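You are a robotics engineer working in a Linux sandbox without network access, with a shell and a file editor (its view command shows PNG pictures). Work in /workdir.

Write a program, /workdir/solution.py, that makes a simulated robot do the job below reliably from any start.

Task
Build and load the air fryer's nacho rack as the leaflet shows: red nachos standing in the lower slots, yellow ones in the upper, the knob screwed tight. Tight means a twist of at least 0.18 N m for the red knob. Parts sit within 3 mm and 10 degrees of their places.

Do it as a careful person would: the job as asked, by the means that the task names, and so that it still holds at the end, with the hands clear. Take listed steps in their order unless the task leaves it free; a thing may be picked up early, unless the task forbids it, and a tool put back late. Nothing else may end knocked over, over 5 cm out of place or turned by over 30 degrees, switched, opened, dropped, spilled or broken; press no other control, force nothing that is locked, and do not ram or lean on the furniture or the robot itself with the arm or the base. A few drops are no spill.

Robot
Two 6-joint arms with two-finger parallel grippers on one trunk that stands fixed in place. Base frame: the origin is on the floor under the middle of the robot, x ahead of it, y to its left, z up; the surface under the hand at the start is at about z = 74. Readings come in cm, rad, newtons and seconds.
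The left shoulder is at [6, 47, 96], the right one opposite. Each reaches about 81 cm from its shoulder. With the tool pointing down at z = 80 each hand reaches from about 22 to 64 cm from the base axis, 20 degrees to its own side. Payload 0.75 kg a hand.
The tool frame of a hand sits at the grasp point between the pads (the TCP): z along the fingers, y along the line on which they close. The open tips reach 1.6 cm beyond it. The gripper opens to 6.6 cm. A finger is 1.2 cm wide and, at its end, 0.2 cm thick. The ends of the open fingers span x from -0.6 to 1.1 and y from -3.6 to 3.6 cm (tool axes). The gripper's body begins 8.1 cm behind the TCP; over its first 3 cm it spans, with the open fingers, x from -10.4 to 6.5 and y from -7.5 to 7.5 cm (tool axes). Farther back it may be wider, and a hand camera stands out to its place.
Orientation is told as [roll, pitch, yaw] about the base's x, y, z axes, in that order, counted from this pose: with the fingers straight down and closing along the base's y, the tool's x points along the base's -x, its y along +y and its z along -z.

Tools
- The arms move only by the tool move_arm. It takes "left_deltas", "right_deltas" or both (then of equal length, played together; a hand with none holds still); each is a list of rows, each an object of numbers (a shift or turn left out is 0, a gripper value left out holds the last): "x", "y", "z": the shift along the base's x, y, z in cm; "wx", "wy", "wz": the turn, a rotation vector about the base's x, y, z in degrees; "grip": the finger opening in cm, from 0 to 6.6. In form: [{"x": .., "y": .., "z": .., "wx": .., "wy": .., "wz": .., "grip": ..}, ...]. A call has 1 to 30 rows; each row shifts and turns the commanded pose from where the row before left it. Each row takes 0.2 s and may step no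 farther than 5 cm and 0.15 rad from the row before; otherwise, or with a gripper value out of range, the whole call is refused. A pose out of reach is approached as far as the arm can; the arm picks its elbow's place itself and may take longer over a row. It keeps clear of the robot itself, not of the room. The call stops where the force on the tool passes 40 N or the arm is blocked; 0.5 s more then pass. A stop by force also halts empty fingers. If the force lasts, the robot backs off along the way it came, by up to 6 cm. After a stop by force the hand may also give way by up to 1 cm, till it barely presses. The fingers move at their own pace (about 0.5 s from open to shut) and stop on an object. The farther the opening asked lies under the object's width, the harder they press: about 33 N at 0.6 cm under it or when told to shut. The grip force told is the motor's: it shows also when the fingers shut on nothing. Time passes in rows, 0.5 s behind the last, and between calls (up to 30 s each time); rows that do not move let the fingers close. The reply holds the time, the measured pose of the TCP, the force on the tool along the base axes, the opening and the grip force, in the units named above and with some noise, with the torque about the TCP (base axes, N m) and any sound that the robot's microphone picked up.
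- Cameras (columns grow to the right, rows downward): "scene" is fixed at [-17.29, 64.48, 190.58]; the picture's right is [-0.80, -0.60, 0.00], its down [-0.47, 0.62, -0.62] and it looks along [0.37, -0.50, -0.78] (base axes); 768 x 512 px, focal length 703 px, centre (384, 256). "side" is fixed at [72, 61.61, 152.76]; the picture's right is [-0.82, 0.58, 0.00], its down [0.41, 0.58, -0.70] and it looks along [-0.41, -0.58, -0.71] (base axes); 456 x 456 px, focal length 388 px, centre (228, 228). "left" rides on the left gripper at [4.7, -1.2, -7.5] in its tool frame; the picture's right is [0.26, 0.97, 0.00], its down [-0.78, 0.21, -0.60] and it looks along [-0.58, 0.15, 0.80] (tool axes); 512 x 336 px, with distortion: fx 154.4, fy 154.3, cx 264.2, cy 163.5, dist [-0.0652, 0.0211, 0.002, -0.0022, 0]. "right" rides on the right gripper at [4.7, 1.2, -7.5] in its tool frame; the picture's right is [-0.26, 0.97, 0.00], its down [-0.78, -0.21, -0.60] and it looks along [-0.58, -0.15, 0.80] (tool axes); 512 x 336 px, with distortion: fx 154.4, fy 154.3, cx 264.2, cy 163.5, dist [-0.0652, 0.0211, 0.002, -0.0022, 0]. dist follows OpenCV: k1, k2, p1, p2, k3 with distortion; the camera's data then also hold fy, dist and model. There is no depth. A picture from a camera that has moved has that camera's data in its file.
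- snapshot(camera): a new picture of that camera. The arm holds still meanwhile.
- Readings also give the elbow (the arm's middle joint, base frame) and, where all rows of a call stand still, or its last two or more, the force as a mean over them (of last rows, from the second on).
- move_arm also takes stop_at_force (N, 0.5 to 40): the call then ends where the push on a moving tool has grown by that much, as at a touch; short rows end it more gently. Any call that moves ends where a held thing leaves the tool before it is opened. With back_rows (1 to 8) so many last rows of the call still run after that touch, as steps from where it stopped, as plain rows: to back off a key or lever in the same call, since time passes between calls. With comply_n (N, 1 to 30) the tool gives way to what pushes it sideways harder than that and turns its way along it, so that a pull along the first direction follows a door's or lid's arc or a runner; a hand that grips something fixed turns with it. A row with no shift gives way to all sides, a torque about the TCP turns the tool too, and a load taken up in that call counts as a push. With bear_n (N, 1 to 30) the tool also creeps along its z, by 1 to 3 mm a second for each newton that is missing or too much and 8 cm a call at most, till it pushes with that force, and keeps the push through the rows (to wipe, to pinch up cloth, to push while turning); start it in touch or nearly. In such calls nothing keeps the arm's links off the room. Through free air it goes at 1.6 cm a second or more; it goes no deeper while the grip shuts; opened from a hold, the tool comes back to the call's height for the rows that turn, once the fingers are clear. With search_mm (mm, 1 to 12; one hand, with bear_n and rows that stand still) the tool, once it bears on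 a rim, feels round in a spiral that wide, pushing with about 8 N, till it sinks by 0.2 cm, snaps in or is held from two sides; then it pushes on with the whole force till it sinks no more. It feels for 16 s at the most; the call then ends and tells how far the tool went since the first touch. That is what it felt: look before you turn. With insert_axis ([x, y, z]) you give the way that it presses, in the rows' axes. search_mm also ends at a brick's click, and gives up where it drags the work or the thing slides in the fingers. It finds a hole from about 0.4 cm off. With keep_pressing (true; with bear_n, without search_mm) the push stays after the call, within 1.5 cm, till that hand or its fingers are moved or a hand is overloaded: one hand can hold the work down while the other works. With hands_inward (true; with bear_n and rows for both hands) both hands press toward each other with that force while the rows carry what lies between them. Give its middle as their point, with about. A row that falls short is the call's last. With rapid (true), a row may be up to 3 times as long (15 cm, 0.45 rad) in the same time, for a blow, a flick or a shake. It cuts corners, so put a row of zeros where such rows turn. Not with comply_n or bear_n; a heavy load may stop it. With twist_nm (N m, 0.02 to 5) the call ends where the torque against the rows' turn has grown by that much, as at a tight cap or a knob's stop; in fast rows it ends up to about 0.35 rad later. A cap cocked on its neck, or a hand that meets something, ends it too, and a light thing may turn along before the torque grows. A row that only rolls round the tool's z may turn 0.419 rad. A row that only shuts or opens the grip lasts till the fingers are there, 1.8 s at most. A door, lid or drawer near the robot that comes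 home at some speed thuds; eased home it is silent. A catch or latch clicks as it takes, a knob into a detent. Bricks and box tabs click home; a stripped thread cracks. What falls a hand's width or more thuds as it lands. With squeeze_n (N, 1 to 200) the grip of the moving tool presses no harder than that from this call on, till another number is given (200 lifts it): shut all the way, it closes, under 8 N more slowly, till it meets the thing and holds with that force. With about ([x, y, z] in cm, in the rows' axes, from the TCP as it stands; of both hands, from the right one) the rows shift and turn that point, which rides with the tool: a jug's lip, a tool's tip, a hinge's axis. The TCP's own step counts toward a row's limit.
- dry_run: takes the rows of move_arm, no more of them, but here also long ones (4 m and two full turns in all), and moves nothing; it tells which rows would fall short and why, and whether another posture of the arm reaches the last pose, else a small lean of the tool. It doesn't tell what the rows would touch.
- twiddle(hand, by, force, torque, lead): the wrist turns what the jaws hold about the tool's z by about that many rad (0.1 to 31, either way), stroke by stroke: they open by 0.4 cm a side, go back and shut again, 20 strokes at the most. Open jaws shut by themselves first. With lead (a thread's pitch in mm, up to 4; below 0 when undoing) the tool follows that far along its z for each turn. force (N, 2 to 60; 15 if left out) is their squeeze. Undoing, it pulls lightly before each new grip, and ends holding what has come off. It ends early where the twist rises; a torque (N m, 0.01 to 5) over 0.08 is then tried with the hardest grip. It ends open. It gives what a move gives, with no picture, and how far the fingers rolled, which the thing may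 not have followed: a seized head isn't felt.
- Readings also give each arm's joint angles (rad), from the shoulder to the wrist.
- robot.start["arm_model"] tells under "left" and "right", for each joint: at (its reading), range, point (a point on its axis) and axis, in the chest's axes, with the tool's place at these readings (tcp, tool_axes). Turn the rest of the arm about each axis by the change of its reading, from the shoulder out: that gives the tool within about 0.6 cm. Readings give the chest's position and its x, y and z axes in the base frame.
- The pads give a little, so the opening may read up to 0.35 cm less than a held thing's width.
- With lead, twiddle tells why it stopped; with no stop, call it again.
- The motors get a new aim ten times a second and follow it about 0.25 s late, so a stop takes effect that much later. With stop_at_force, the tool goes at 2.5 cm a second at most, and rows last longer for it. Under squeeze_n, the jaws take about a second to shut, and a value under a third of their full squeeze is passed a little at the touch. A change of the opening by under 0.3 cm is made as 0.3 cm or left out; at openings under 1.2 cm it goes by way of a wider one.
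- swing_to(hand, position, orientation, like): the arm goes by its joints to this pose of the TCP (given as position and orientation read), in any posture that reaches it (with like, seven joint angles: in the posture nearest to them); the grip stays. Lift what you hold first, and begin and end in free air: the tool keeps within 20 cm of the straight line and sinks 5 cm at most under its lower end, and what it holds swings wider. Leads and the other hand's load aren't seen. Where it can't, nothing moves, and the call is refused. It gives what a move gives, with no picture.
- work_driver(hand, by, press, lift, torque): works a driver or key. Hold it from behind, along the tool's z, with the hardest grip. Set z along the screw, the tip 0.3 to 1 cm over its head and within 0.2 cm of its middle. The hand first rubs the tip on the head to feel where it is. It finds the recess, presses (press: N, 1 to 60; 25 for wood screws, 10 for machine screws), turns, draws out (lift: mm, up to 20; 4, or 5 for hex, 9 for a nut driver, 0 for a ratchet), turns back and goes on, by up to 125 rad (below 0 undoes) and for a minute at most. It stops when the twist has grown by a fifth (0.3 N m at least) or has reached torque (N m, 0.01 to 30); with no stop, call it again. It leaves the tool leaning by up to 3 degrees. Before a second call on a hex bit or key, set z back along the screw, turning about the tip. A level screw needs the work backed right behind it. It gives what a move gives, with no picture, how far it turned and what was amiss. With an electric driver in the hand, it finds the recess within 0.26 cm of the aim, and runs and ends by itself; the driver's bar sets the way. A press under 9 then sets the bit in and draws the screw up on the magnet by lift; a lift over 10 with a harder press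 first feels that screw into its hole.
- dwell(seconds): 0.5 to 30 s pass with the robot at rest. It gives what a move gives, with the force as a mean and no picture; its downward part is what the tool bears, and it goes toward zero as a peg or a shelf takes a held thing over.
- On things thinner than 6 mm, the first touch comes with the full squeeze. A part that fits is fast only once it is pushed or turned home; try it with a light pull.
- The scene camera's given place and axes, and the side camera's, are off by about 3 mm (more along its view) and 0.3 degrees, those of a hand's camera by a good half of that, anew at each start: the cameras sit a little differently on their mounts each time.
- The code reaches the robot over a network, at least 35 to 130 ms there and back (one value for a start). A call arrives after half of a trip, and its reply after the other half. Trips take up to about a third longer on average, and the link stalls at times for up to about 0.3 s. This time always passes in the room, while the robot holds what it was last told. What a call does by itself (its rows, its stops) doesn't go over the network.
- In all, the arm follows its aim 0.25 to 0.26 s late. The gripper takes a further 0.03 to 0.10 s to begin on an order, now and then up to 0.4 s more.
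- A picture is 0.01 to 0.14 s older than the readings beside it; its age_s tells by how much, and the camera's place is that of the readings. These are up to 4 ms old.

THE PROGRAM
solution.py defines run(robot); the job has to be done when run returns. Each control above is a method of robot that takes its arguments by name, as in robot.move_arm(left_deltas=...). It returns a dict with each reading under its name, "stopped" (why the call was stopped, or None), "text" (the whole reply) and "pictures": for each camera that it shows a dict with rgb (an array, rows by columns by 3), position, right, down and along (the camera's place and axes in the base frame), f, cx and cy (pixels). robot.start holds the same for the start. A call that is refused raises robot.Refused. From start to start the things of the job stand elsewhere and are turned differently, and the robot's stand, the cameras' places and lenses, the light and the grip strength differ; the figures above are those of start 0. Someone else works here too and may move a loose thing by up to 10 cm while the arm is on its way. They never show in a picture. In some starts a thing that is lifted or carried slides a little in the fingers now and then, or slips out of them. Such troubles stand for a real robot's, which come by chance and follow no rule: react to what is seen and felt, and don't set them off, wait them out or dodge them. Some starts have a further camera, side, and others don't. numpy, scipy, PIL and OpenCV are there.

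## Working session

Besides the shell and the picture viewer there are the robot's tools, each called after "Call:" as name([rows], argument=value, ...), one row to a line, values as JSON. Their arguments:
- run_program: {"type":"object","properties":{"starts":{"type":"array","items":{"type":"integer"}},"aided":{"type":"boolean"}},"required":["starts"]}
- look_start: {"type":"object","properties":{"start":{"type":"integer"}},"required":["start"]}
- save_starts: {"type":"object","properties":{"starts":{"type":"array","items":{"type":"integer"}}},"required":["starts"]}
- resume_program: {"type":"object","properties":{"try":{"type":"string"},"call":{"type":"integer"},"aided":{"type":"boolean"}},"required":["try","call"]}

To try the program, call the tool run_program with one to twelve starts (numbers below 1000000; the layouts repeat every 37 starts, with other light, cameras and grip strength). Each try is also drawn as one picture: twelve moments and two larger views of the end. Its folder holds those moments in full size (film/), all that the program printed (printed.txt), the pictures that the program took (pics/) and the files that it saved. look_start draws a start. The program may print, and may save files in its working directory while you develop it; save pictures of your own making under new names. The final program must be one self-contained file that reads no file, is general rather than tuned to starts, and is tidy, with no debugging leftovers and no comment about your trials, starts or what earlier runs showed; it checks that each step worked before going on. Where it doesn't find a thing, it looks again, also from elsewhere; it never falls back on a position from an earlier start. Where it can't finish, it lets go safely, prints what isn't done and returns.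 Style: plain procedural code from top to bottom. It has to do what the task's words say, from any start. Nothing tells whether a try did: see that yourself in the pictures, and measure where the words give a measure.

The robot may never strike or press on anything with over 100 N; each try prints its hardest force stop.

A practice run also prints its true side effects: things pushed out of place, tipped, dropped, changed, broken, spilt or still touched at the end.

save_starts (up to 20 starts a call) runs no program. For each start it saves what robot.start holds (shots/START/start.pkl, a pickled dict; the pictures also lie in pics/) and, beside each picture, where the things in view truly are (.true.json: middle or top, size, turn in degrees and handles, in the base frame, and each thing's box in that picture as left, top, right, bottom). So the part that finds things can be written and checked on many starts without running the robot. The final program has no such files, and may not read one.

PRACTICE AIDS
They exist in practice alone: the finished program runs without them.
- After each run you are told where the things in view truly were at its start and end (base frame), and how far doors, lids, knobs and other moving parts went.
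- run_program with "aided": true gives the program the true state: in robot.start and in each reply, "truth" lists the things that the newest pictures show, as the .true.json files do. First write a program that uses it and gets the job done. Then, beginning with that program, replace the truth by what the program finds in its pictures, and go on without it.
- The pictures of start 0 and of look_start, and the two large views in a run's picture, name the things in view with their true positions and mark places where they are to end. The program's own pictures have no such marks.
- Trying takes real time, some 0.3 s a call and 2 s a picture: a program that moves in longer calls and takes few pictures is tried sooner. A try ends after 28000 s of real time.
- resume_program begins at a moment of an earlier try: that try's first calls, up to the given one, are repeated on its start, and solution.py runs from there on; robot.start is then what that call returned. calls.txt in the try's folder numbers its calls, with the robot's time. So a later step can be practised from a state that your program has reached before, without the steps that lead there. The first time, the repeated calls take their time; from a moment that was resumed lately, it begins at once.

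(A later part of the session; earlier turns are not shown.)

```bash
cd /workdir; cat src/a_arm.py src/b_see.py
```

```text
from types import SimpleNamespace

import cv2
import numpy as np
from scipy.ndimage import gaussian_filter, map_coordinates
from scipy.optimize import least_squares
from scipy.spatial.transform import Rotation

# Lengths are in cm, angles in rad, poses are 4 x 4 matrices in the base frame.
DEG = np.pi / 180
UPPER_ARM, FOREARM, HAND = 30.585, 30.0, 19.98
REACH = 58.0
WIDE = 6.6
GENTLE, FIRM = 3, 200
DOWN = np.diag([-1.0, 1.0, -1.0, 1.0])

job = SimpleNamespace()


class Unfinished(Exception):
    """The job cannot go on."""


class Dropped(Exception):
    """A held thing has left the fingers."""


def need(condition, message):
    if not condition:
        raise Unfinished(message)


# ---------------------------------------------------------------- geometry

def shift(x=0.0, y=0.0, z=0.0):
    pose = np.eye(4)
    pose[:3, 3] = x, y, z
    return pose


def turn(x=0.0, y=0.0, z=0.0):
    pose = np.eye(4)
    pose[:3, :3] = cv2.Rodrigues(np.array([x, y, z], float))[0]
    return pose


def placed(x, y, z, yaw=0.0):
    return shift(x, y, z) @ turn(z=yaw)


def nudge(six):
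    return shift(*six[:3]) @ turn(*six[3:])


def turn_of(pose):
    return Rotation.from_matrix(pose[:3, :3]).as_rotvec()


def gap(a, b):
    """Shift and turn from pose a to pose b, along the base's axes."""
    return np.r_[b[:3, 3] - a[:3, 3], turn_of(b @ inv(a))]


def inv(pose):
    return np.linalg.inv(pose)


def apply(pose, points):
    return np.asarray(points, float) @ pose[:3, :3].T + pose[:3, 3]


def yaw_of(pose):
    return np.arctan2(-pose[0, 1], pose[1, 1])


def wrap(angle, period=2 * np.pi):
    return (angle + period / 2) % period - period / 2


def apart(a, b):
    return np.hypot(a[0] - b[0], a[1] - b[1])


def bearing(a, b):
    return np.arctan2(b[1] - a[1], b[0] - a[0])


def heading(angle):
    return np.array([np.cos(angle), np.sin(angle), 0.0])


def tool_at(point, yaw, lean=0.0):
    """Fingers down at the point, the camera looking along yaw, the tips leaning that way."""
    return placed(*point, yaw) @ turn(y=-lean) @ DOWN


# ---------------------------------------------------------------- the arms

def forward(arm, q):
    return (shift(*arm.shoulder) @ turn(z=q[0]) @ turn(y=q[1]) @ shift(z=UPPER_ARM) @ turn(y=q[2])
            @ shift(z=FOREARM) @ turn(z=q[3]) @ turn(y=q[4]) @ turn(z=q[5]) @ shift(z=HAND))


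def wrist(arm, pose):
    return pose[:3, 3] - HAND * pose[:3, 2] - arm.shoulder


def inverse(arm, pose):
    w = wrist(arm, pose)
    waist = np.arctan2(w[1], w[0])
    elbow = np.arccos(np.clip((w @ w - UPPER_ARM ** 2 - FOREARM ** 2) / (2 * UPPER_ARM * FOREARM), -1, 0.96))
    lift = np.arctan2(np.hypot(w[0], w[1]), w[2]) - np.arctan2(FOREARM * np.sin(elbow),
                                                              UPPER_ARM + FOREARM * np.cos(elbow))
    m = (turn(z=waist) @ turn(y=lift + elbow)).T[:3, :3] @ pose[:3, :3]
    return np.array([waist, lift, elbow, np.arctan2(m[1, 2], m[0, 2]), np.arccos(m[2, 2]),
                     np.arctan2(m[2, 1], -m[2, 0])])


def reaches(arm, pose, reach=REACH):
    return np.linalg.norm(wrist(arm, pose)) <= reach


def read_pose(arm, reply):
    pose = shift(*reply[arm.side + "_position"])
    pose[:3, :3] = Rotation.from_euler("xyz", reply[arm.side + "_orientation"]).as_matrix()
    return pose @ DOWN


def take(reply):
    for arm in job.arms:
        arm.q = inverse(arm, read_pose(arm, reply))
        arm.opening = reply[arm.side + "_opening"]
        arm.force = np.array(reply[arm.side + "_contact_force"], float) #DEV
        arm.twist = -np.dot(reply[arm.side + "_wrist_torque"], where(arm)[:3, 2])
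    return reply


def where(arm):
    """The true pose of the tool: the readings, corrected by the calibration."""
    return forward(arm, arm.q + arm.offsets)


def aim(arm, q, play):
    """The command that holds the joints at q; each joint trails it by its band of friction."""
    stretch = UPPER_ARM * np.sin(q[1]) + FOREARM * np.sin(q[1] + q[2])
    band = np.array([2.3, 4.5 + 0.31 * stretch, 6.0, 3.2, 3.6, 2.2])
    sag = np.array([0, -0.31 * stretch, 0, 0, 0, 0])
    return forward(arm, q + (play * band + sag) / 1000)


def send(arm, steps, **options):
    """Shift and turn the commanded pose, one step in each row. Returns why the arm stopped, if it did."""
    for first in range(0, len(steps), 30):
        rows = []
        for step in steps[first:first + 30]:
            rows.append(dict(zip(("x", "y", "z", "wx", "wy", "wz"), np.r_[step[:3], step[3:] / DEG].tolist())))
            arm.command = turn(*step[3:]) @ arm.command
        reply = take(job.robot.move_arm(**{arm.side + "_deltas": rows}, **options))
        if reply["stopped"]:
            print('STOPPED', DEV.n, reply['stopped'][:150], arm.q[2]) #DEV
            arm.play, arm.command = np.zeros(6), turn(*turn_of(read_pose(arm, reply)))
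        if arm.holding and (arm.opening < 0.4 * arm.holding or "left the tool" in (reply["stopped"] or "")):
            print('DROPPED', DEV.n, arm.holding, where(arm)[:3, 3]) #DEV
            arm.holding = 0.0
            raise Dropped()
        if reply["stopped"]:
            return reply["stopped"]
    return None


def drive(arm, poses, rest=0, **options):
    """Lead the tool through true poses, one for each row. Returns why it stopped, if it did."""
    q, play, rows = arm.q, arm.play, []
    for pose in poses:
        goal = inverse(arm, pose) - arm.offsets
        after = np.clip(play + (goal - q) / 0.0008, -1, 1)
        if goal[4] < 0.25 or abs(goal[3]) > 1.9 or abs(goal[5]) > 3.0 or goal[2] < 0.33: print('POSTURE', DEV.n, goal / DEG) #DEV
        step = gap(aim(arm, q, play), aim(arm, goal, after))
        parts = int(max(np.linalg.norm(step[:3]) / 4.9, np.linalg.norm(step[3:]) / 0.145)) + 1
        rows += [step / parts] * parts
        q, play = goal, after
    rows += [np.zeros(6)] * rest
    before = arm.q, arm.play #DEV
    arm.play = play
    stopped = send(arm, rows, **options)
    if not stopped: DEV.drives.append((DEV.n, arm.side, *before, q, play, arm.q, len(poses), rest)) #DEV
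    return stopped


def roll(arm, angle, count, rest=0, **options):
    """Turn the hand about its own axis in so many rows, with all other joints at rest."""
    return send(arm, [np.r_[0, 0, 0, arm.command[:3, 2] * angle / count]] * count + [np.zeros(6)] * rest, **options)


def bear(arm, level):
    """Press down from the shoulder alone. At level 1 the arm is about to sink; each level more adds some 4 N."""
    before, arm.play = arm.play, np.r_[arm.play[0], level, arm.play[2:]]
    send(arm, [gap(aim(arm, arm.q, before), aim(arm, arm.q, arm.play))])


def line(arm, start, end, speed):
    """Poses along a straight line, easing in and out; the wrist neither flips nor rolls through its stop."""
    ends = []
    for pose in (start, end):
        facing = bearing(arm.shoulder, pose[:3, 3])
        yaw = facing + wrap(yaw_of(pose) - facing)
        ends.append(np.r_[pose[:3, 3], yaw, turn_of(turn(z=-yaw) @ pose @ DOWN)])
    change = ends[1] - ends[0]
    length = max(np.linalg.norm(change[:3]), 22 * np.linalg.norm(change[3:]))
    count = int(length / (0.2 * speed) * 1.3) + 1
    t = np.arange(1, count + 1) / count
    poses = []
    for v in ends[0] + np.outer(t - 0.1 * np.sin(2 * np.pi * t), change):
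        for share in np.linspace(1, 0, 21):
            pose = placed(*v[:4]) @ turn(*share * v[4:]) @ DOWN
            q = inverse(arm, pose)
            if q[4] > 0.28 and abs(q[3]) < 1.95:
                break
        poses.append(pose)
    return poses


def glide(arm, *stops, speed=16.0, **options):
    poses = [where(arm)]
    for stop in stops:
        poses += line(arm, poses[-1], stop, speed)
    return drive(arm, poses[1:], **options)


def without_reversing(arm, pose):
    """The pose nearest to the given one that needs no raising of the shoulder, whose friction would spoil the aim."""
    goal, shoulder = inverse(arm, pose), arm.q[1] + arm.offsets[1]
    if goal[1] >= shoulder:
        return pose
    others = least_squares(lambda x: gap(pose, forward(arm, np.insert(x, 1, shoulder))) * (1, 1, 1, 6, 6, 6),
                           np.delete(goal, 1)).x
    return forward(arm, np.insert(others, 1, shoulder))


def lower(arm, pose, step=0.4, push=0.6):
    """Go straight down to the pose in short, corrected steps. Returns how far above it something held the tool."""
    held, left, spare = 0.0, where(arm)[2, 3] - pose[2, 3], 2
    for _ in range(50):
        aside = apart(where(arm)[:3, 3], pose[:3, 3])
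        spare -= left < 0.08
        if held > push or (left < 0.08 and (aside < 0.1 or spare < 0)):
            break
        ask = min(step if aside < 0.08 + 0.1 * left else 0.2, left)
        if drive(arm, [without_reversing(arm, shift(z=left - max(ask, 0)) @ pose)]):
            break
        gone = left - (where(arm)[2, 3] - pose[2, 3])
        left -= gone
        held = held + ask - gone if gone < 0.4 * ask else 0.0
        if VERBOSE: print('  lower', DEV.n, round(ask, 2), err(arm, pose), arm.force, arm.opening) #DEV
    return where(arm)[2, 3] - pose[2, 3]


def wiggle(arm, radius, twist):
    """Stir the fingers' ends round from the wrist, turning them to and fro, so that a held part finds its way in."""
    start, t = where(arm), np.arange(1, 25) / 24
    size = np.sin(np.pi * t) * radius / HAND
    return drive(arm, [shift(*start[:3, 3]) @ turn(z=twist * np.sin(2 * np.pi * u)) @ shift(*-start[:3, 3]) @ start
                       @ shift(z=-HAND) @ turn(a * np.cos(8 * np.pi * u), a * np.sin(8 * np.pi * u)) @ shift(z=HAND)
                       for u, a in zip(t, size)])


def open_to(arm, opening):
    arm.holding = 0.0
    if abs(arm.opening - opening) > 0.15:
        take(job.robot.move_arm(**{arm.side + "_deltas": [{"grip": float(opening)}]}))


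def squeeze(arm, force):
    take(job.robot.move_arm(**{arm.side + "_deltas": [{"grip": 0.0}]}, squeeze_n=force))


def shut_on(arm, width, force=FIRM):
    """Shut the fingers. Returns whether they hold a thing of about that width."""
    squeeze(arm, force)
    arm.holding = arm.opening if max(width - 0.45, 0.05) < arm.opening < width + 0.3 else 0.0
    return arm.holding > 0


def new_arm(side, start):
    shoulder = np.add(start["chest position"], start["arm_model"][side]["point"][1])
    arm = SimpleNamespace(side=side, shoulder=shoulder, offsets=np.zeros(6), play=np.zeros(6), holding=0.0,
                          command=DOWN, tint=table_tint(start["pictures"][side]))
    arm.mount = inv(read_pose(arm, start)) @ camera_pose(start["pictures"][side])
    arm.lens = arm.mount
    return arm


# ---------------------------------------------------------------- pictures

UNSEEN, BLUE, WOOD, RED, DARK, GREY = range(6)
CELL = 0.4
TABLE_COLOUR = np.array([128.0, 147.0, 168.0])
FINGER = np.array([(x, y, z) for x, z, thick in ((0.75, 1.7, 0.4), (-0.7, 1.7, 0.4), (1.1, -0.5, 1.2), (1.7, -3.0, 3.4),
                                                  (2.2, -6.0, 3.6), (-2.2, -6.5, 3.6)) for y in (-0.03, thick)])


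def camera_pose(picture):
    pose = shift(*picture["position"])
    pose[:3, :3] = Rotation.from_matrix(np.array([picture[k] for k in ("right", "down", "along")]).T).as_matrix()
    return pose


def project(view, points):
    local = apply(inv(view.pose), points)
    depth = np.maximum(local[..., 2], 0.05)
    x, y = np.clip(local[..., 0] / depth, -3, 3), np.clip(local[..., 1] / depth, -3, 3)
    k1, k2, p1, p2, k3 = view.dist
    r = x * x + y * y
    g = 1 + r * (k1 + r * (k2 + r * k3))
    x, y = x * g + 2 * p1 * x * y + p2 * (r + 2 * x * x), y * g + p1 * (r + 2 * y * y) + 2 * p2 * x * y
    return np.stack([x, y], -1) * view.focal + view.centre


def outline(view, body, spacing=2.5):
    """Points round the silhouette of a convex body, and the silhouette's direction at each."""
    local = apply(inv(view.pose), body)
    flat = local[:, :2] / np.maximum(local[:, 2:], 0.05)
    corners = body[cv2.convexHull(flat.astype(np.float32), returnPoints=False).ravel()]
    sides = np.roll(corners, -1, 0) - corners
    pixels = project(view, corners)
    run = np.r_[0, np.cumsum(np.linalg.norm(np.roll(pixels, -1, 0) - pixels, axis=1) + 1e-9)]
    count = int(np.clip(run[-1] / spacing, 20, 240))
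    at = np.interp((np.arange(count) + 0.5) / count * run[-1], run, np.arange(len(run)))
    k = at.astype(int)
    return corners[k] + sides[k] * (at - k)[:, None], sides[k] / np.linalg.norm(sides[k], axis=1)[:, None]


def cover(view, body):
    """The pixels that a convex body hides."""
    mask = np.zeros(view.rgb.shape[:2], np.uint8)
    cv2.fillPoly(mask, [np.rint(project(view, outline(view, body)[0])).astype(np.int32)], 1)
    return mask > 0


def grow(mask, cells):
    size = 2 * cells + 1
    return cv2.dilate(mask.astype(np.uint8), cv2.getStructuringElement(cv2.MORPH_ELLIPSE, (size, size))) > 0


def table_tint(picture):
    """The gains that give the table, the bluest large thing in the picture, its usual colour."""
    rgb = cv2.GaussianBlur(np.asarray(picture["rgb"], np.float32), (0, 0), 2).reshape(-1, 3)
    rgb = rgb[rgb[:, 1] > 85]
    blueness = np.log(rgb[:, 2] + 1) - np.log(rgb[:, 0] + 1)
    return TABLE_COLOUR / np.median(rgb[blueness > np.percentile(blueness, 96) - 0.1], 0)


def make_view(arm, picture):
    """A picture of a hand's camera, with balanced colours and the camera's true pose."""
    rgb = np.asarray(picture["rgb"])
    view = SimpleNamespace(rgb=(rgb * arm.tint).astype(np.float32), dist=picture.get("dist", np.zeros(5)),
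                           focal=np.array([picture["f"], picture.get("fy", picture["f"])]),
                           centre=np.array([picture["cx"], picture["cy"]]) - 0.5,
                           q=inverse(arm, camera_pose(picture) @ inv(arm.mount)))
    view.tool = forward(arm, view.q + arm.offsets)
    view.pose = view.tool @ arm.lens
    fingers = [cover(view, apply(view.tool, (FINGER + (0, arm.opening / 2, 0)) * (1, side, 1))) for side in (-1, 1)]
    view.clear = ~grow(fingers[0] | fingers[1], 2)
    return view


def look(arm):
    return make_view(arm, job.robot.snapshot(camera=arm.side)["pictures"][arm.side])


def labels(view):
    """The kind of colour of each pixel."""
    r, g, b = np.moveaxis(cv2.GaussianBlur(view.rgb, (0, 0), 0.7), 2, 0)
    warm = r - b > 12 + 0.2 * r
    return np.select([~view.clear, warm & (r > 1.75 * g), warm, g < 80, b - r > 8 + 0.09 * g, g < 95],
                     [UNSEEN, RED, WOOD, DARK, BLUE, DARK], GREY).astype(np.uint8)


def sample(view, image, points):
    """The image's values at points of the room; NaN where the camera does not see them."""
    pixels = project(view, points).astype(np.float32)
    values = cv2.remap(np.where(view.clear, image, np.nan).astype(np.float32), pixels[..., 0], pixels[..., 1],
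                       cv2.INTER_LINEAR, borderValue=np.nan)
    return np.where(apply(inv(view.pose), points)[..., 2] > 0.5, values, np.nan)


def grid(middle, half, cell, z):
    steps = np.arange(-round(half / cell), round(half / cell) + 1) * cell
    return np.stack(np.broadcast_arrays(middle[0] + steps[:, None], middle[1] + steps, z), -1)


def find_edges(view, image, bodies, width):
    """Where the image rises most steeply on the way out of each body, near its silhouette."""
    points, along = map(np.concatenate, zip(*[outline(view, body) for body in bodies]))
    pixels = project(view, points)
    normals = (project(view, points + 0.01 * along) - pixels)[:, ::-1] * (1, -1)
    normals /= np.linalg.norm(normals, axis=1)[:, None] + 1e-12
    steps = np.arange(-width - 1.5, width + 1.51, 0.25)
    probes = pixels[:, None] + normals[:, None] * steps[:, None]
    profile = map_coordinates(image, [probes[..., 1], probes[..., 0]], order=1, cval=np.nan)
    seen = np.isfinite(profile).all(1)
    rise = np.nan_to_num(profile[:, 8:] - profile[:, :-8])
    steps = steps[4:-4]
    k = 2 + (rise * np.exp(-0.3 * (steps / width) ** 2))[:, 2:-2].argmax(1)
    before, peak, after = (rise[np.arange(len(k)), k + d] for d in (-2, 0, 2))
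    found = seen & (peak > 7) & (peak >= np.maximum(before, after))
    offset = steps[k] + 0.25 * (before - after) / np.minimum(before - 2 * peak + after, -1e-6)
    return points[found], (pixels + normals * offset[:, None])[found], normals[found], seen.sum()


def fit(views, paint, bodies, pose, spread, widths=(6, 3, 2, 1.5)):
    """Fit a thing's pose to its edges in the views.

    paint(view) gives an image that is lower inside the bodies than outside, NaN where it must not
    be used. spread says how far the pose may be off, along and about the thing's own axes.
    Returns the pose, the share of the visible outline that lies on edges, and how many points do.
    """
    images = [np.where(view.clear, gaussian_filter(paint(view), 0.6), np.nan) for view in views]
    spread, change = np.array(spread, float), np.zeros(6)
    for width in widths:
        now = pose @ nudge(change * spread)
        edges = [find_edges(view, image, [apply(now, body) for body in bodies], width)
                 for view, image in zip(views, images)]

        def misses(x):
            moved = pose @ nudge(x * spread) @ inv(now)
            return np.concatenate([((project(view, apply(moved, points)) - pixels) * normals).sum(1)
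                                   for view, (points, pixels, normals, _) in zip(views, edges)])

        for _ in range(5):
            miss = misses(change)
            slope = np.array([misses(change + 1e-4 * e) - miss for e in np.eye(6)]).T / 1e-4
            weight = 1 / (1 + (miss / (0.25 * width)) ** 2) / (0.5 * width) ** 2
            change -= np.linalg.solve(slope.T * weight @ slope + np.eye(6), slope.T @ (weight * miss) + change)
    good = int((abs(misses(change)) < 0.7).sum())
    return pose @ nudge(change * spread), good / max(sum(edge[3] for edge in edges), 1), good


def ring(radius, z, count=40, x=0.0, y=0.0):
    angles = np.arange(count) * 2 * np.pi / count
    return np.c_[x + radius * np.cos(angles), y + radius * np.sin(angles), np.full(count, z)]


def top_view(views, middle, half, z):
    """Colour kinds on a level plane, each cell taken from the camera most nearly above it."""
    points = grid(middle, half, CELL, z)
    kinds, nearest = np.zeros(points.shape[:2], np.uint8), np.full(points.shape[:2], np.inf)
    for view in views:
        pixels = project(view, points).astype(np.float32)
        seen = cv2.remap(labels(view), pixels[..., 0], pixels[..., 1], cv2.INTER_NEAREST)
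        distance = apart(points.T, view.pose[:3, 3]).T
        better = (seen != UNSEEN) & (distance < nearest) & (apply(inv(view.pose), points)[..., 2] > 0.5)
        kinds[better], nearest[better] = seen[better], distance[better]
    return points, kinds


def stand_out(kinds, wanted, outside):
    """For each cell, how well a shape there has the wanted colours and bare table round it.

    outside holds the distance from the shape's rim for the cells round its middle, below 0 within it.
    """
    means = []
    for part, mask in ((outside < 0, np.isin(kinds, wanted)), ((outside > 0.3) & (outside < 2), kinds > BLUE)):
        kernel = (part / part.sum()).astype(np.float32)
        share, total = (cv2.filter2D(m.astype(np.float32), -1, kernel, borderType=cv2.BORDER_CONSTANT)
                        for m in (kinds != UNSEEN, mask))
        means.append(np.where(share > 0.35, total / np.maximum(share, 0.35), np.nan))
    return np.nan_to_num(means[0] - 0.7 * means[1])


def find_discs(views, colour, radius, z, near, within):
    """The places near a point where a disc of that colour stands out from the table, best first."""
    points, kinds = top_view(views, near, within + radius + 2, z)
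    score = stand_out(kinds, [colour], np.hypot(*grid((0, 0), radius + 2, CELL, 0).T[:2]) - radius)
    score *= apart(points.T, near).T <= within
    found = []
    while score.max() > 0.33 and len(found) < 6:
        found.append(points[np.unravel_index(score.argmax(), score.shape)])
        score *= apart(points.T, found[-1]).T > radius + 2
    return found


# ---------------------------------------------------------------- the racks

PLATE = 0.27
HOLE_PLACES = [(r * np.cos(a), r * np.sin(a), size) for r, size in ((6.8, 0.733), (4.8, 0.575))
               for a in (22.5 + 45 * np.arange(8)) * DEG]
HOLES = [ring(size, PLATE, 16, x, y) for x, y, size in HOLE_PLACES]


def rack_paint(view):
    return view.rgb[..., 0]


def match_holes(view, pose, within, degrees=22.5):
    """The shift and turn in its plane that best lay a rack's holes on dark spots."""
    cell = 0.15
    points = grid((0, 0), within + 7.5, cell, PLATE)
    image = sample(view, np.log(rack_paint(view) + 20), apply(pose, points))
    seen = np.isfinite(image)

    def blur(size):
        return gaussian_filter(np.nan_to_num(image), size / cell) / (gaussian_filter(seen * 1.0, size / cell) + 1e-6)

    spots = np.clip(blur(0.75) - blur(0.3), -0.1, 0.1) * seen
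    middle, span = len(points) // 2, int(within / cell)
    best = (-np.inf, pose)
    for yaw in np.arange(-degrees, degrees, 1.5) * DEG:
        cells = middle + np.rint(apply(turn(z=yaw), HOLE_PLACES)[:, :2] / cell).astype(int)
        score = sum(spots[i - span:i + span + 1, j - span:j + span + 1] for i, j in cells)
        i, j = np.unravel_index(score.argmax(), score.shape)
        if score[i, j] > best[0]:
            best = score[i, j], pose @ placed((i - span) * cell, (j - span) * cell, 0, yaw)
    return best[1]


def see_rack_freely(view, near):
    """A rack on the table as a camera of unknown tilt sees it, or None."""
    for middle in find_discs([view], GREY, 8.4, job.table + 0.5, near, 13)[:2]:
        guess = match_holes(view, shift(middle[0], middle[1], job.table), 1.2)
        for yaw in (0, 22.5 * DEG):
            pose, share, count = fit([view], rack_paint, HOLES, guess @ turn(z=yaw), (1, 1, 1, 0.08, 0.08, 0.05),
                                     (4, 3, 2, 1.5))
            if share > 0.55 and count > 50:
                return pose
    return None


def solve_calibration(arm, sights):
    """Fit the joints' offsets and the camera's seat so that all views show the rack in one place."""
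    last = forward(arm, sights[-1][0] + arm.offsets) @ arm.lens @ sights[-1][1]
    doubt = np.r_[0.012, 0.015, 0.015, 0.06, 0.06, 0.06, [0.15] * 3, [0.004] * 3, 5, 5, 0.1, 1]

    def rack(x):
        return placed(last[0, 3] + x[12], last[1, 3] + x[13], job.table + x[14], yaw_of(last) + x[15])

    def errors(x):
        rows = np.array([gap(rack(x), forward(arm, q + x[:6]) @ arm.mount @ nudge(x[6:12]) @ seen)
                         for q, seen in sights])
        rows[:, 5] = wrap(rows[:, 5], 45 * DEG)
        return rows / (0.04, 0.04, 0.05, 0.004, 0.004, 0.002)

    x = doubt * least_squares(lambda u: np.r_[errors(u * doubt).ravel(), u], np.r_[arm.offsets, [0] * 10] / doubt,
                              loss="soft_l1", f_scale=2).x
    arm.offsets, arm.lens = x[:6], arm.mount @ nudge(x[6:12])
    return rack(x), abs(errors(x)).max()
```

```bash
cd /workdir; cat src/c_cal.py src/d_find.py src/dev.py
```

```text
def vantage(arm, target, distance, yaw=None, lean=0.0):
    """A pose within reach from which the camera sees the target, clear of the fingers."""
    facing = bearing(arm.shoulder, target)
    yaw = facing if yaw is None else yaw
    back = shift(0.22 * distance - 4.7, 0, 7.5 - distance)
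    while abs(wrap(yaw - facing)) < 40 * DEG and lean < 45 * DEG and not reaches(arm, tool_at(target, yaw, lean) @ back):
        lean += 2 * DEG
    pose = tool_at(target, yaw, lean) @ back
    while not reaches(arm, pose):
        pose = shift(*-0.5 * heading(facing)) @ pose
    return pose


CALIBRATION_VIEWS = ((0, 0, 24), (45, 0, 20), (85, 28, 19), (95, 0, 16), (15, 0, 15), (-40, 0, 18), (-85, 28, 19),
                     (-95, 0, 21), (-10, 0, 19))


def calibrate(arm, rack):
    """Look at a rack from many sides, to learn where the hand truly is. Returns the rack's pose."""
    sights = []
    for k in range(3 * len(CALIBRATION_VIEWS)):
        yaw, lean, distance = CALIBRATION_VIEWS[k % len(CALIBRATION_VIEWS)]
        middle = rack[:3, 3]
        travel(arm, vantage(arm, middle, distance, bearing(arm.shoulder, middle) + yaw * DEG, lean * DEG), 6.0, rest=1)
        view = look(arm)
        seen = see_rack_freely(view, middle)
        if seen is None:
            continue
        sights.append((view.q, inv(view.pose) @ seen))
        rack, worst = solve_calibration(arm, sights)
        if worst > 2.5: print('cal', k, six(seen), worst) #DEV
        while worst > 6 and len(sights) > 1:
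            sights.pop(0)
            rack, worst = solve_calibration(arm, sights)
        if len(sights) == len(CALIBRATION_VIEWS):
            return rack
    return None
# ---------------------------------------------------------------- the things of the job

def tube(radius, low, high, count=40):
    return np.r_[ring(radius, low, count), ring(radius, high, count)]


def box(length, width, low, high):
    return np.array([(a * length / 2, b * width / 2, z) for a in (-1, 1) for b in (-1, 1) for z in (low, high)])


def dark_paint(view):
    return view.rgb[..., 2]


def steel_paint(view):
    return -view.rgb[..., 0]


def wood_paint(view):
    return view.rgb[..., 2] - view.rgb[..., 0]


def red_paint(view):
    return 2 * view.rgb[..., 1] - view.rgb[..., 0] - view.rgb[..., 2]


def yellow_paint(view):
    return -red_paint(view)


PAINTS = {"red": red_paint, "yellow": yellow_paint, "dark": dark_paint, "wood": wood_paint, "grey": rack_paint}
BOSS, SHOULDER, TIP = 1.1, 8.55, 10.1
POST_TIP = tube(0.3, SHOULDER, TIP, 16)
NACHO = np.array([(x + 0.35 * np.cos(a), y, z + 0.35 * np.sin(a)) for x, z in ((-2.23, 0.35), (2.23, 0.35), (0, 4.15))
                  for a in np.arange(12) * np.pi / 6 for y in (-0.15, 0.15)])
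NACHO_BACK = np.array([(side * 2.0 * t, 0, 4.25 - 3.6 * t) for side in (-1, 1) for t in np.linspace(0, 0.6, 6)])

# Each thing's origin is under its middle. z: the height at which its colour is sought; pinch and width: where
# and how thick it is gripped; lean and reach: how far the tool may lean and the arm stretch with it.
THINGS = {
    "pan": dict(colour=DARK, radius=8.9, height=1.6, z=1.0, pinch=8.0, width=0.95, lean=56, reach=56.3, paint="dark",
                bodies=[np.r_[ring(8.76, 0, 60), ring(8.9, 1.53, 60)]], spin=1e-4),
    "rack": dict(colour=GREY, radius=8.45, height=2.1, z=0.5, pinch=1.62, width=2.4, lean=34, reach=57.5, paint="grey",
                 bodies=HOLES, spin=0.3, slots=[turn(z=45 * k * DEG) @ shift(5.3, 0, PLATE) for k in range(8)]),
    "riser": dict(colour=DARK, radius=1.35, height=3.57, z=2.2, pinch=2.5, width=2.66, lean=50, reach=REACH,
                  paint="dark", bodies=[tube(1.33, 0, 3.57, 24)], spin=1e-4),
    "knob": dict(colour=RED, radius=1.35, height=3.06, z=2.5, pinch=2.2, width=2.65, lean=48, reach=REACH, paint="red",
                 bodies=[apply(turn(z=22.5 * DEG), tube(1.4, 1.75, 3.06, 8))], spin=0.3),
    "stand": dict(radius=8.0, z=1.2, paint="wood", bodies=[box(25.0, 7.17, 0, 1.17)], spin=0.1,
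                  slots=[placed((k - 3.5) * 3.1, 0, 1.2, np.pi / 2) for k in range(8)]),
}


def new_thing(name):
    return SimpleNamespace(name=name, pose=None, foot=0.0, load=[None] * 8, **THINGS[name])


def refit(thing, view, pose, spread=None):
    """A thing's pose near the given one, and how well the picture bears it out, from 0 to 1."""
    if spread is None:
        spread = (1, 1, 0.15, 0.02, 0.02, thing.spin) if thing.foot else (1, 1, 0.05, 0.002, 0.002, thing.spin)
    widths = {"rack": (4, 3, 2, 1.5), "stand": (10, 6, 3, 2, 1.5)}.get(thing.name, (6, 3, 2, 1.5))
    pose, share, count = fit([view], PAINTS[thing.paint], thing.bodies, pose, spread, widths)
    if VERBOSE: print('  refit', thing.name, six(pose), round(share, 2), count) #DEV
    unhidden = 1 - 0.04 * sum(map(bool, thing.load)) if thing.name == "rack" else 1
    return pose, share / unhidden * min(1, count / (8 * thing.radius))


def guess_stand(views, near, within):
    """The rough pose of a nacho stand, its long axis pointing away from the robot, in a list."""
    points, kinds = top_view(views, near, within + 15, job.table + 1.5)
    reds = cv2.blur((kinds == RED).astype(np.float32), (25, 25)) > 0.004
    cells, best = grid((0, 0), 15, CELL, 0), (0.45, [])
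    for yaw in np.arange(-88, 90, 4) * DEG:
        local = abs(apply(turn(z=-yaw), cells))
        score = stand_out(kinds, [WOOD, RED], np.maximum(local[..., 0] - 12.5, local[..., 1] - 3.7))
        score *= (apart(points.T, near).T <= within) * (0.7 + 0.3 * reds)
        if score.max() > best[0]:
            best = score.max(), [placed(*points[np.unravel_index(score.argmax(), score.shape)][:2], job.table, yaw)]
    return best[1]


def guesses(thing, view, near, within):
    """Rough poses that a thing may have, within some distance of a place."""
    found, foot = [], job.table + thing.foot
    for middle in find_discs([view], thing.colour, thing.radius, foot + thing.z, near, within):
        if not between_stands(middle) or (thing.name == "riser" and apart(middle, job.pan.pose[:3, 3]) < 8):
            continue
        guess = shift(middle[0], middle[1], foot)
        if thing.name == "rack":
            guess = match_holes(view, guess, 1.2)
        if thing.name in ("rack", "knob"):
            found += [guess, guess @ turn(z=22.5 * DEG)]
        else:
            found += [shift(*k * heading(bearing(view.pose[:3, 3], middle))) @ guess for k in (0, -0.9, 0.9)]
    return found


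def seek(thing, views, near, within):
    """The pose of a thing that stands within some distance of a place, or None."""
    rough = guess_stand(views, near, within) if thing.name == "stand" else None
    best = 0.25 if rough else 0.55, None
    for view in views:
        for guess in guesses(thing, view, near, within) if rough is None else rough:
            pose, merit = refit(thing, view, guess)
            merit -= 0.004 * apart(pose[:3, 3], view.pose[:3, 3])
            if merit > best[0]:
                best = merit, pose
    return best[1]


def note(thing, pose):
    """Keep a thing's pose. A rack on the post keeps the order of its slots, and tells where the pan is."""
    if thing is job.pan:
        pose = placed(*pose[:3, 3], yaw_of(thing.pose))
    if thing is job.tier:
        pose = pose @ turn(z=45 * DEG * round((yaw_of(thing.pose) - yaw_of(pose)) / (45 * DEG)))
        note(job.pan, shift(z=-thing.foot) @ pose)
    thing.pose = pose


def see_again(thing, view):
    """Refine a thing's pose from a picture. Returns whether it is still about where it was."""
    pose, merit = refit(thing, view, thing.pose)
    if merit < 0.45 and thing.name == "rack":
        pose, merit = refit(thing, view, match_holes(view, thing.pose, 0.9, 9))
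    if merit >= 0.45:
        note(thing, pose)
    return merit >= 0.45


def see_post(view):
    """Refine the pan's place from the bright tip of its post."""
    pose, share, count = fit([view], steel_paint, [POST_TIP], job.pan.pose, (0.3, 0.3, 0.02, 1e-4, 1e-4, 1e-4),
                             (5, 3, 2, 1.5))
    if VERBOSE: print('  post', six(pose), share, count) #DEV
    if share > 0.45 and count > 8 and apart(pose[:3, 3], job.pan.pose[:3, 3]) < 0.3:
        note(job.pan, pose)


def square_up(view, rack):
    """Turn a rack's pose by an eighth if need be, so that its axes lie as the square hole in its hub."""
    hole = box(0.95, 0.95, 2.09, 2.1)
    fits = [fit([view], rack_paint, [hole], rack.pose @ turn(z=yaw), (0.05, 0.05, 0.02, 1e-4, 1e-4, 1e-4), (2, 1.5))[1]
            for yaw in (0, 45 * DEG)]
    if VERBOSE: print('  square', fits) #DEV
    if fits[1] > fits[0]:
        rack.pose = rack.pose @ turn(z=45 * DEG)


def between_stands(point):
    return all(arm.stand.pose is None or side_of(arm) * apply(inv(arm.stand.pose), point)[1] < -3.5 for arm in job.arms)


def nacho_colour(views, pose):
    """'red' or 'yellow' for a nacho that stands at the pose, else None."""
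    values = np.array([sample(view, red_paint(view), apply(pose, NACHO_BACK)[None]) for view in views])
    value = np.nanmedian(values) if np.isfinite(values).sum() > 3 else 0.0
    if VERBOSE: print('  chroma', round(value)) #DEV
    return "red" if value < -22 else "yellow" if value > 14 else None


def floor_plan(views, near):
    """For each cell of the table: how far it is from the table's edge, and from things that are no parts of the job."""
    points, kinds = top_view(views, near, 70, job.table)
    blue = cv2.morphologyEx((kinds == BLUE).astype(np.uint8), cv2.MORPH_OPEN, np.ones((3, 3)))
    _, parts, stats, _ = cv2.connectedComponentsWithStats(blue)
    large = np.isin(parts, 1 + np.flatnonzero(stats[1:, cv2.CC_STAT_AREA] > 0.1 * stats[1:, cv2.CC_STAT_AREA].max()))
    table = np.zeros_like(blue)
    cv2.fillConvexPoly(table, cv2.convexHull(cv2.findNonZero(large.astype(np.uint8))), 1)
    taken = (table > 0) & (blue == 0)
    for x, y, radius, top in obstacles():
        taken &= apart(points.T, (x, y)).T > radius + 2.5
    taken = cv2.morphologyEx(taken.astype(np.uint8), cv2.MORPH_OPEN, np.ones((7, 7)))
    edge, room, depth = (CELL * cv2.distanceTransform(m, cv2.DIST_L2, cv2.DIST_MASK_PRECISE)
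                         for m in (table, 1 - taken, taken))
    return SimpleNamespace(points=points, edge=edge, room=room - depth)


def obstacles(without=()):
    """The things of the job as upright cylinders: x, y, radius and the height of the top."""
    found = []
    for thing in job.loose + [arm.stand for arm in job.arms]:
        if any(thing is other for other in without):
            continue
        if thing.name == "stand":
            found += [(*(thing.pose @ slot)[:2, 3], 3.8, job.table + 5.7) for slot in thing.slots]
        else:
            found.append((*thing.pose[:2, 3], thing.radius, job.table + thing.height))
    return found


# ---------------------------------------------------------------- looking round

def side_of(arm):
    return np.sign(arm.shoulder[1])


def park(arm):
    """Raise the hand and take it back to its own side."""
    home = tool_at(arm.shoulder + 30 * heading(-10 * DEG * side_of(arm)) + (0, 0, job.table + 24 - arm.shoulder[2]), 0)
    if apart(where(arm)[:3, 3], home[:3, 3]) > 3:
        travel(arm, home)


def travel(arm, pose, clear=None, **options):
    """Go up, across at a safe height over the table, and down to the pose. The other arm makes way first."""
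    if job.busy is not arm:
        other, job.busy = job.busy, None
        if other is not None:
            park(other)
        job.busy = arm
    if clear is None:
        clear = job.top + (6.5 if arm.holding else 4.0)
    stops = []
    for end in (where(arm), pose):
        high = shift(z=max(job.table + clear - end[2, 3], 0)) @ end
        while not reaches(arm, high) and high[2, 3] > end[2, 3] + 0.1:
            high = shift(*-0.3 * heading(bearing(arm.shoulder, high[:3, 3]))) @ high
        stops.append(high)
    return glide(arm, *stops, pose, **options)


def look_over(arm, middle, aside=0.0):
    """Pictures from high up that together show the table round a point."""
    views = []
    for ahead in (-15, 2, 19):
        travel(arm, vantage(arm, np.r_[middle[0] + ahead, middle[1] + aside, job.table], 36, 0.0))
        views.append(look(arm))
    return views


def locate(arm, thing):
    """Look for a thing where it was last seen, then farther round. Returns the pictures."""
    thing = job.tier if thing is job.pan and job.tier else thing
    last = thing.pose[:3, 3]
    for distance, within in ((22, 12), (32, 16), (None, 45)):
        if distance is None:
            views = look_over(arm, last, 8 * side_of(arm))
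        else:
            travel(arm, vantage(arm, last + (0, 0, thing.z), distance), rest=1)
            views = [look(arm)]
            if thing.radius > 2 and see_again(thing, views[0]):
                return views
        pose = seek(thing, views, last, within)
        if pose is not None:
            note(thing, pose)
            return views
    raise Unfinished("the %s was not found" % thing.name)


def agree_on_pan(middle):
    """Turn each arm's frame about its shoulder till both arms see the pan in the same place."""
    seen = [seek(job.pan, arm.views, middle, 40) for arm in job.arms]
    if any(pose is None for pose in seen):
        return
    levers = [np.cross((0, 0, 1), pose[:3, 3] - arm.shoulder)[:2] for arm, pose in zip(job.arms, seen)]
    angles = np.linalg.solve(np.c_[levers[0], -levers[1]], seen[1][:2, 3] - seen[0][:2, 3])
    print('agree', angles * 1000) #DEV
    if abs(angles).max() < 0.04:
        for arm, angle in zip(job.arms, angles):
            swing = shift(*arm.shoulder) @ turn(z=angle) @ shift(*-arm.shoulder)
            arm.offsets[0] += angle
            for thing in arm.views + [arm.rack]:
                thing.pose = swing @ thing.pose


def survey():
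    """Calibrate both arms on their racks, find all the things and map the table."""
    for arm in job.arms:
        home = arm.shoulder + 45 * heading(-33 * DEG * side_of(arm))
        seen = [make_view(arm, job.robot.start["pictures"][arm.side])]
        for aside in (0, -10, 10, None):
            places = find_discs(seen, GREY, 8.4, job.table + 0.5, home, 24)
            arm.rack.pose = calibrate(arm, shift(*places[0])) if places else None
            if arm.rack.pose is not None or aside is None:
                break
            seen = look_over(arm, home, aside)
        need(arm.rack.pose is not None, "the %s rack was not found" % arm.side)
        arm.views = look_over(arm, arm.rack.pose[:3, 3])
    middle = (job.arms[0].rack.pose[:3, 3] + job.arms[1].rack.pose[:3, 3]) / 2
    agree_on_pan(middle)
    for aside in (-12, 12, None):
        views = job.arms[0].views + job.arms[1].views
        for arm in job.arms:
            if arm.stand.pose is None:
                arm.stand.pose = seek(arm.stand, arm.views, arm.rack.pose[:3, 3] + (5, 18 * side_of(arm), 0), 22)
        for part in job.loose:
            if part.pose is None and (part is job.pan or job.pan.pose is not None):
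                part.pose = seek(part, views, middle, 45)
        missing = [thing.name for thing in job.loose + [arm.stand for arm in job.arms] if thing.pose is None]
        if not missing or aside is None:
            break
        for arm in job.arms:
            arm.views = look_over(arm, arm.rack.pose[:3, 3] + (4, 0, 0), aside * side_of(arm))
    need(not missing, "not found: " + ", ".join(missing))
    job.floor = floor_plan(views, middle)
    for arm in job.arms: arm.views = None #DEV


def begin(robot):
    job.robot, job.table, job.busy, job.tier, job.top = robot, 74.0, None, None, TIP
    job.arms = [new_arm(side, robot.start) for side in ("left", "right")]
    job.pan, job.riser, job.knob = job.loose = [new_thing(name) for name in ("pan", "riser", "knob")]
    for arm in job.arms:
        arm.rack, arm.stand = new_thing("rack"), new_thing("stand")
        job.loose.append(arm.rack)
    take(robot.start)


# ---- development wrapper (never part of the final program)
import pickle, base64, zlib, time
np.set_printoptions(precision=2, suppress=True, linewidth=160)
VERBOSE = False
DEV = SimpleNamespace(drives=[], n=0, log=[], moves=[], marks={}, last=None, truth=None)
class Spy:
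    def __init__(s, robot): s._r = robot; s.Refused = robot.Refused; s.start = robot.start
    def __getattr__(s, name):
        f = getattr(s._r, name)
        def call(**kw):
            out = f(**kw); DEV.n += 1
            if name == 'snapshot':
                DEV.truth = out.get('truth')
                import sys
                fr = sys._getframe(1); tag = []
                while fr and len(tag) < 4: tag.append(fr.f_code.co_name); fr = fr.f_back
                arm = [a for a in job.arms if a.side == kw['camera']]
                DEV.log.append(dict(n=DEV.n, cam=kw['camera'], pic=dict(out['pictures'][kw['camera']]), truth=out.get('truth'), tag='<'.join(tag[1:]),
                                    job=freeze(('robot', 'floor'))))
            else:
                DEV.last = out
                DEV.moves.append((DEV.n, name, kw, {k: v for k, v in out.items() if k not in ('pictures', 'truth')}))
            return out
        return call
def freeze(skip):
    keep = [getattr(a, 'views', None) for a in job.arms]
    for a in job.arms: a.views = None
    out = pickle.dumps({k: v for k, v in vars(job).items() if k not in skip})
    for a, v in zip(job.arms, keep): a.views = v
    return out
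def mark(name):
    f = job.floor; small = SimpleNamespace(points=f.points[0, 0], edge=(f.edge * 4).clip(0, 100).astype(np.int8), room=(f.room * 4).clip(-100, 100).astype(np.int8), n=len(f.points))
    DEV.marks[name] = (DEV.n, base64.b64encode(zlib.compress(pickle.dumps((freeze(('robot', 'floor')), small)))).decode())
    print('MARK', name, DEV.n, 't', DEV.last and DEV.last['clock'])
def restore(robot, n, blob):
    state, f = pickle.loads(zlib.decompress(base64.b64decode(blob))); vars(job).update(pickle.loads(state)); job.robot = robot; DEV.n = n
    half = (f.n - 1) / 2 * CELL; job.floor = SimpleNamespace(points=grid(f.points + half, half, CELL, job.table), edge=f.edge / 4, room=f.room / 4)
def dump():
    open("out.txt", "w").write("\n".join(OUT) + "\n")
    pickle.dump(DEV.log, open('log.pkl', 'wb')); pickle.dump(DEV.moves, open('mov.pkl', 'wb')); pickle.dump(DEV.marks, open('marks.pkl', 'wb'))
    pickle.dump(DEV.drives, open('drives.pkl', 'wb'))
    if hasattr(DEV, 'extra'): pickle.dump(DEV.extra, open('extra.pkl', 'wb'))
def err(arm, pose):
    e = gap(pose, where(arm)); return np.r_[e[:3] * 10, e[3:] / DEG].round(1)
def six(p): return np.r_[p[:3, 3], turn_of(turn(z=-yaw_of(p)) @ p)[:2] / DEG, yaw_of(p) / DEG]
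import builtins
OUT = []
def print(*a):
    line = " ".join(str(x) for x in a); OUT.append(line)
    if line.startswith(("UNFIN", "DROP", "STOP", "!")): builtins.print(line[:160])
def run(robot):
    try: experiment(Spy(robot))
    except Unfinished as e: print("UNFINISHED", e)
    finally: dump()
def truth(name):
    T = DEV.truth['things'] if isinstance(DEV.truth, dict) else DEV.truth
    return [t for t in T or [] if name in t['name']]
def brief(reply): return ' | '.join(l for l in reply['text'].split('\n') if not l.startswith(('left', 'right', 'chest', 'clock', 'stops so')))
def true_radii():
    R = truth('rack'); N = truth('nacho')
    if not R: return ''
    top = max(R, key=lambda t: t['centre'][2]) if job.tier.foot > 5 else min(R, key=lambda t: apart(t['centre'], job.tier.pose[:3, 3]))
    out = [None] * 8
    for t in N:
        if apart(t['centre'], top['centre']) < 9 and 0 < t['centre'][2] - top['centre'][2] < 3:
            out[int(round((bearing(top['centre'], t['centre']) - yaw_of(job.tier.pose)) / (45 * DEG))) % 8] = round(float(apart(t['centre'], top['centre'])) - 5.3, 2)
    return out
```

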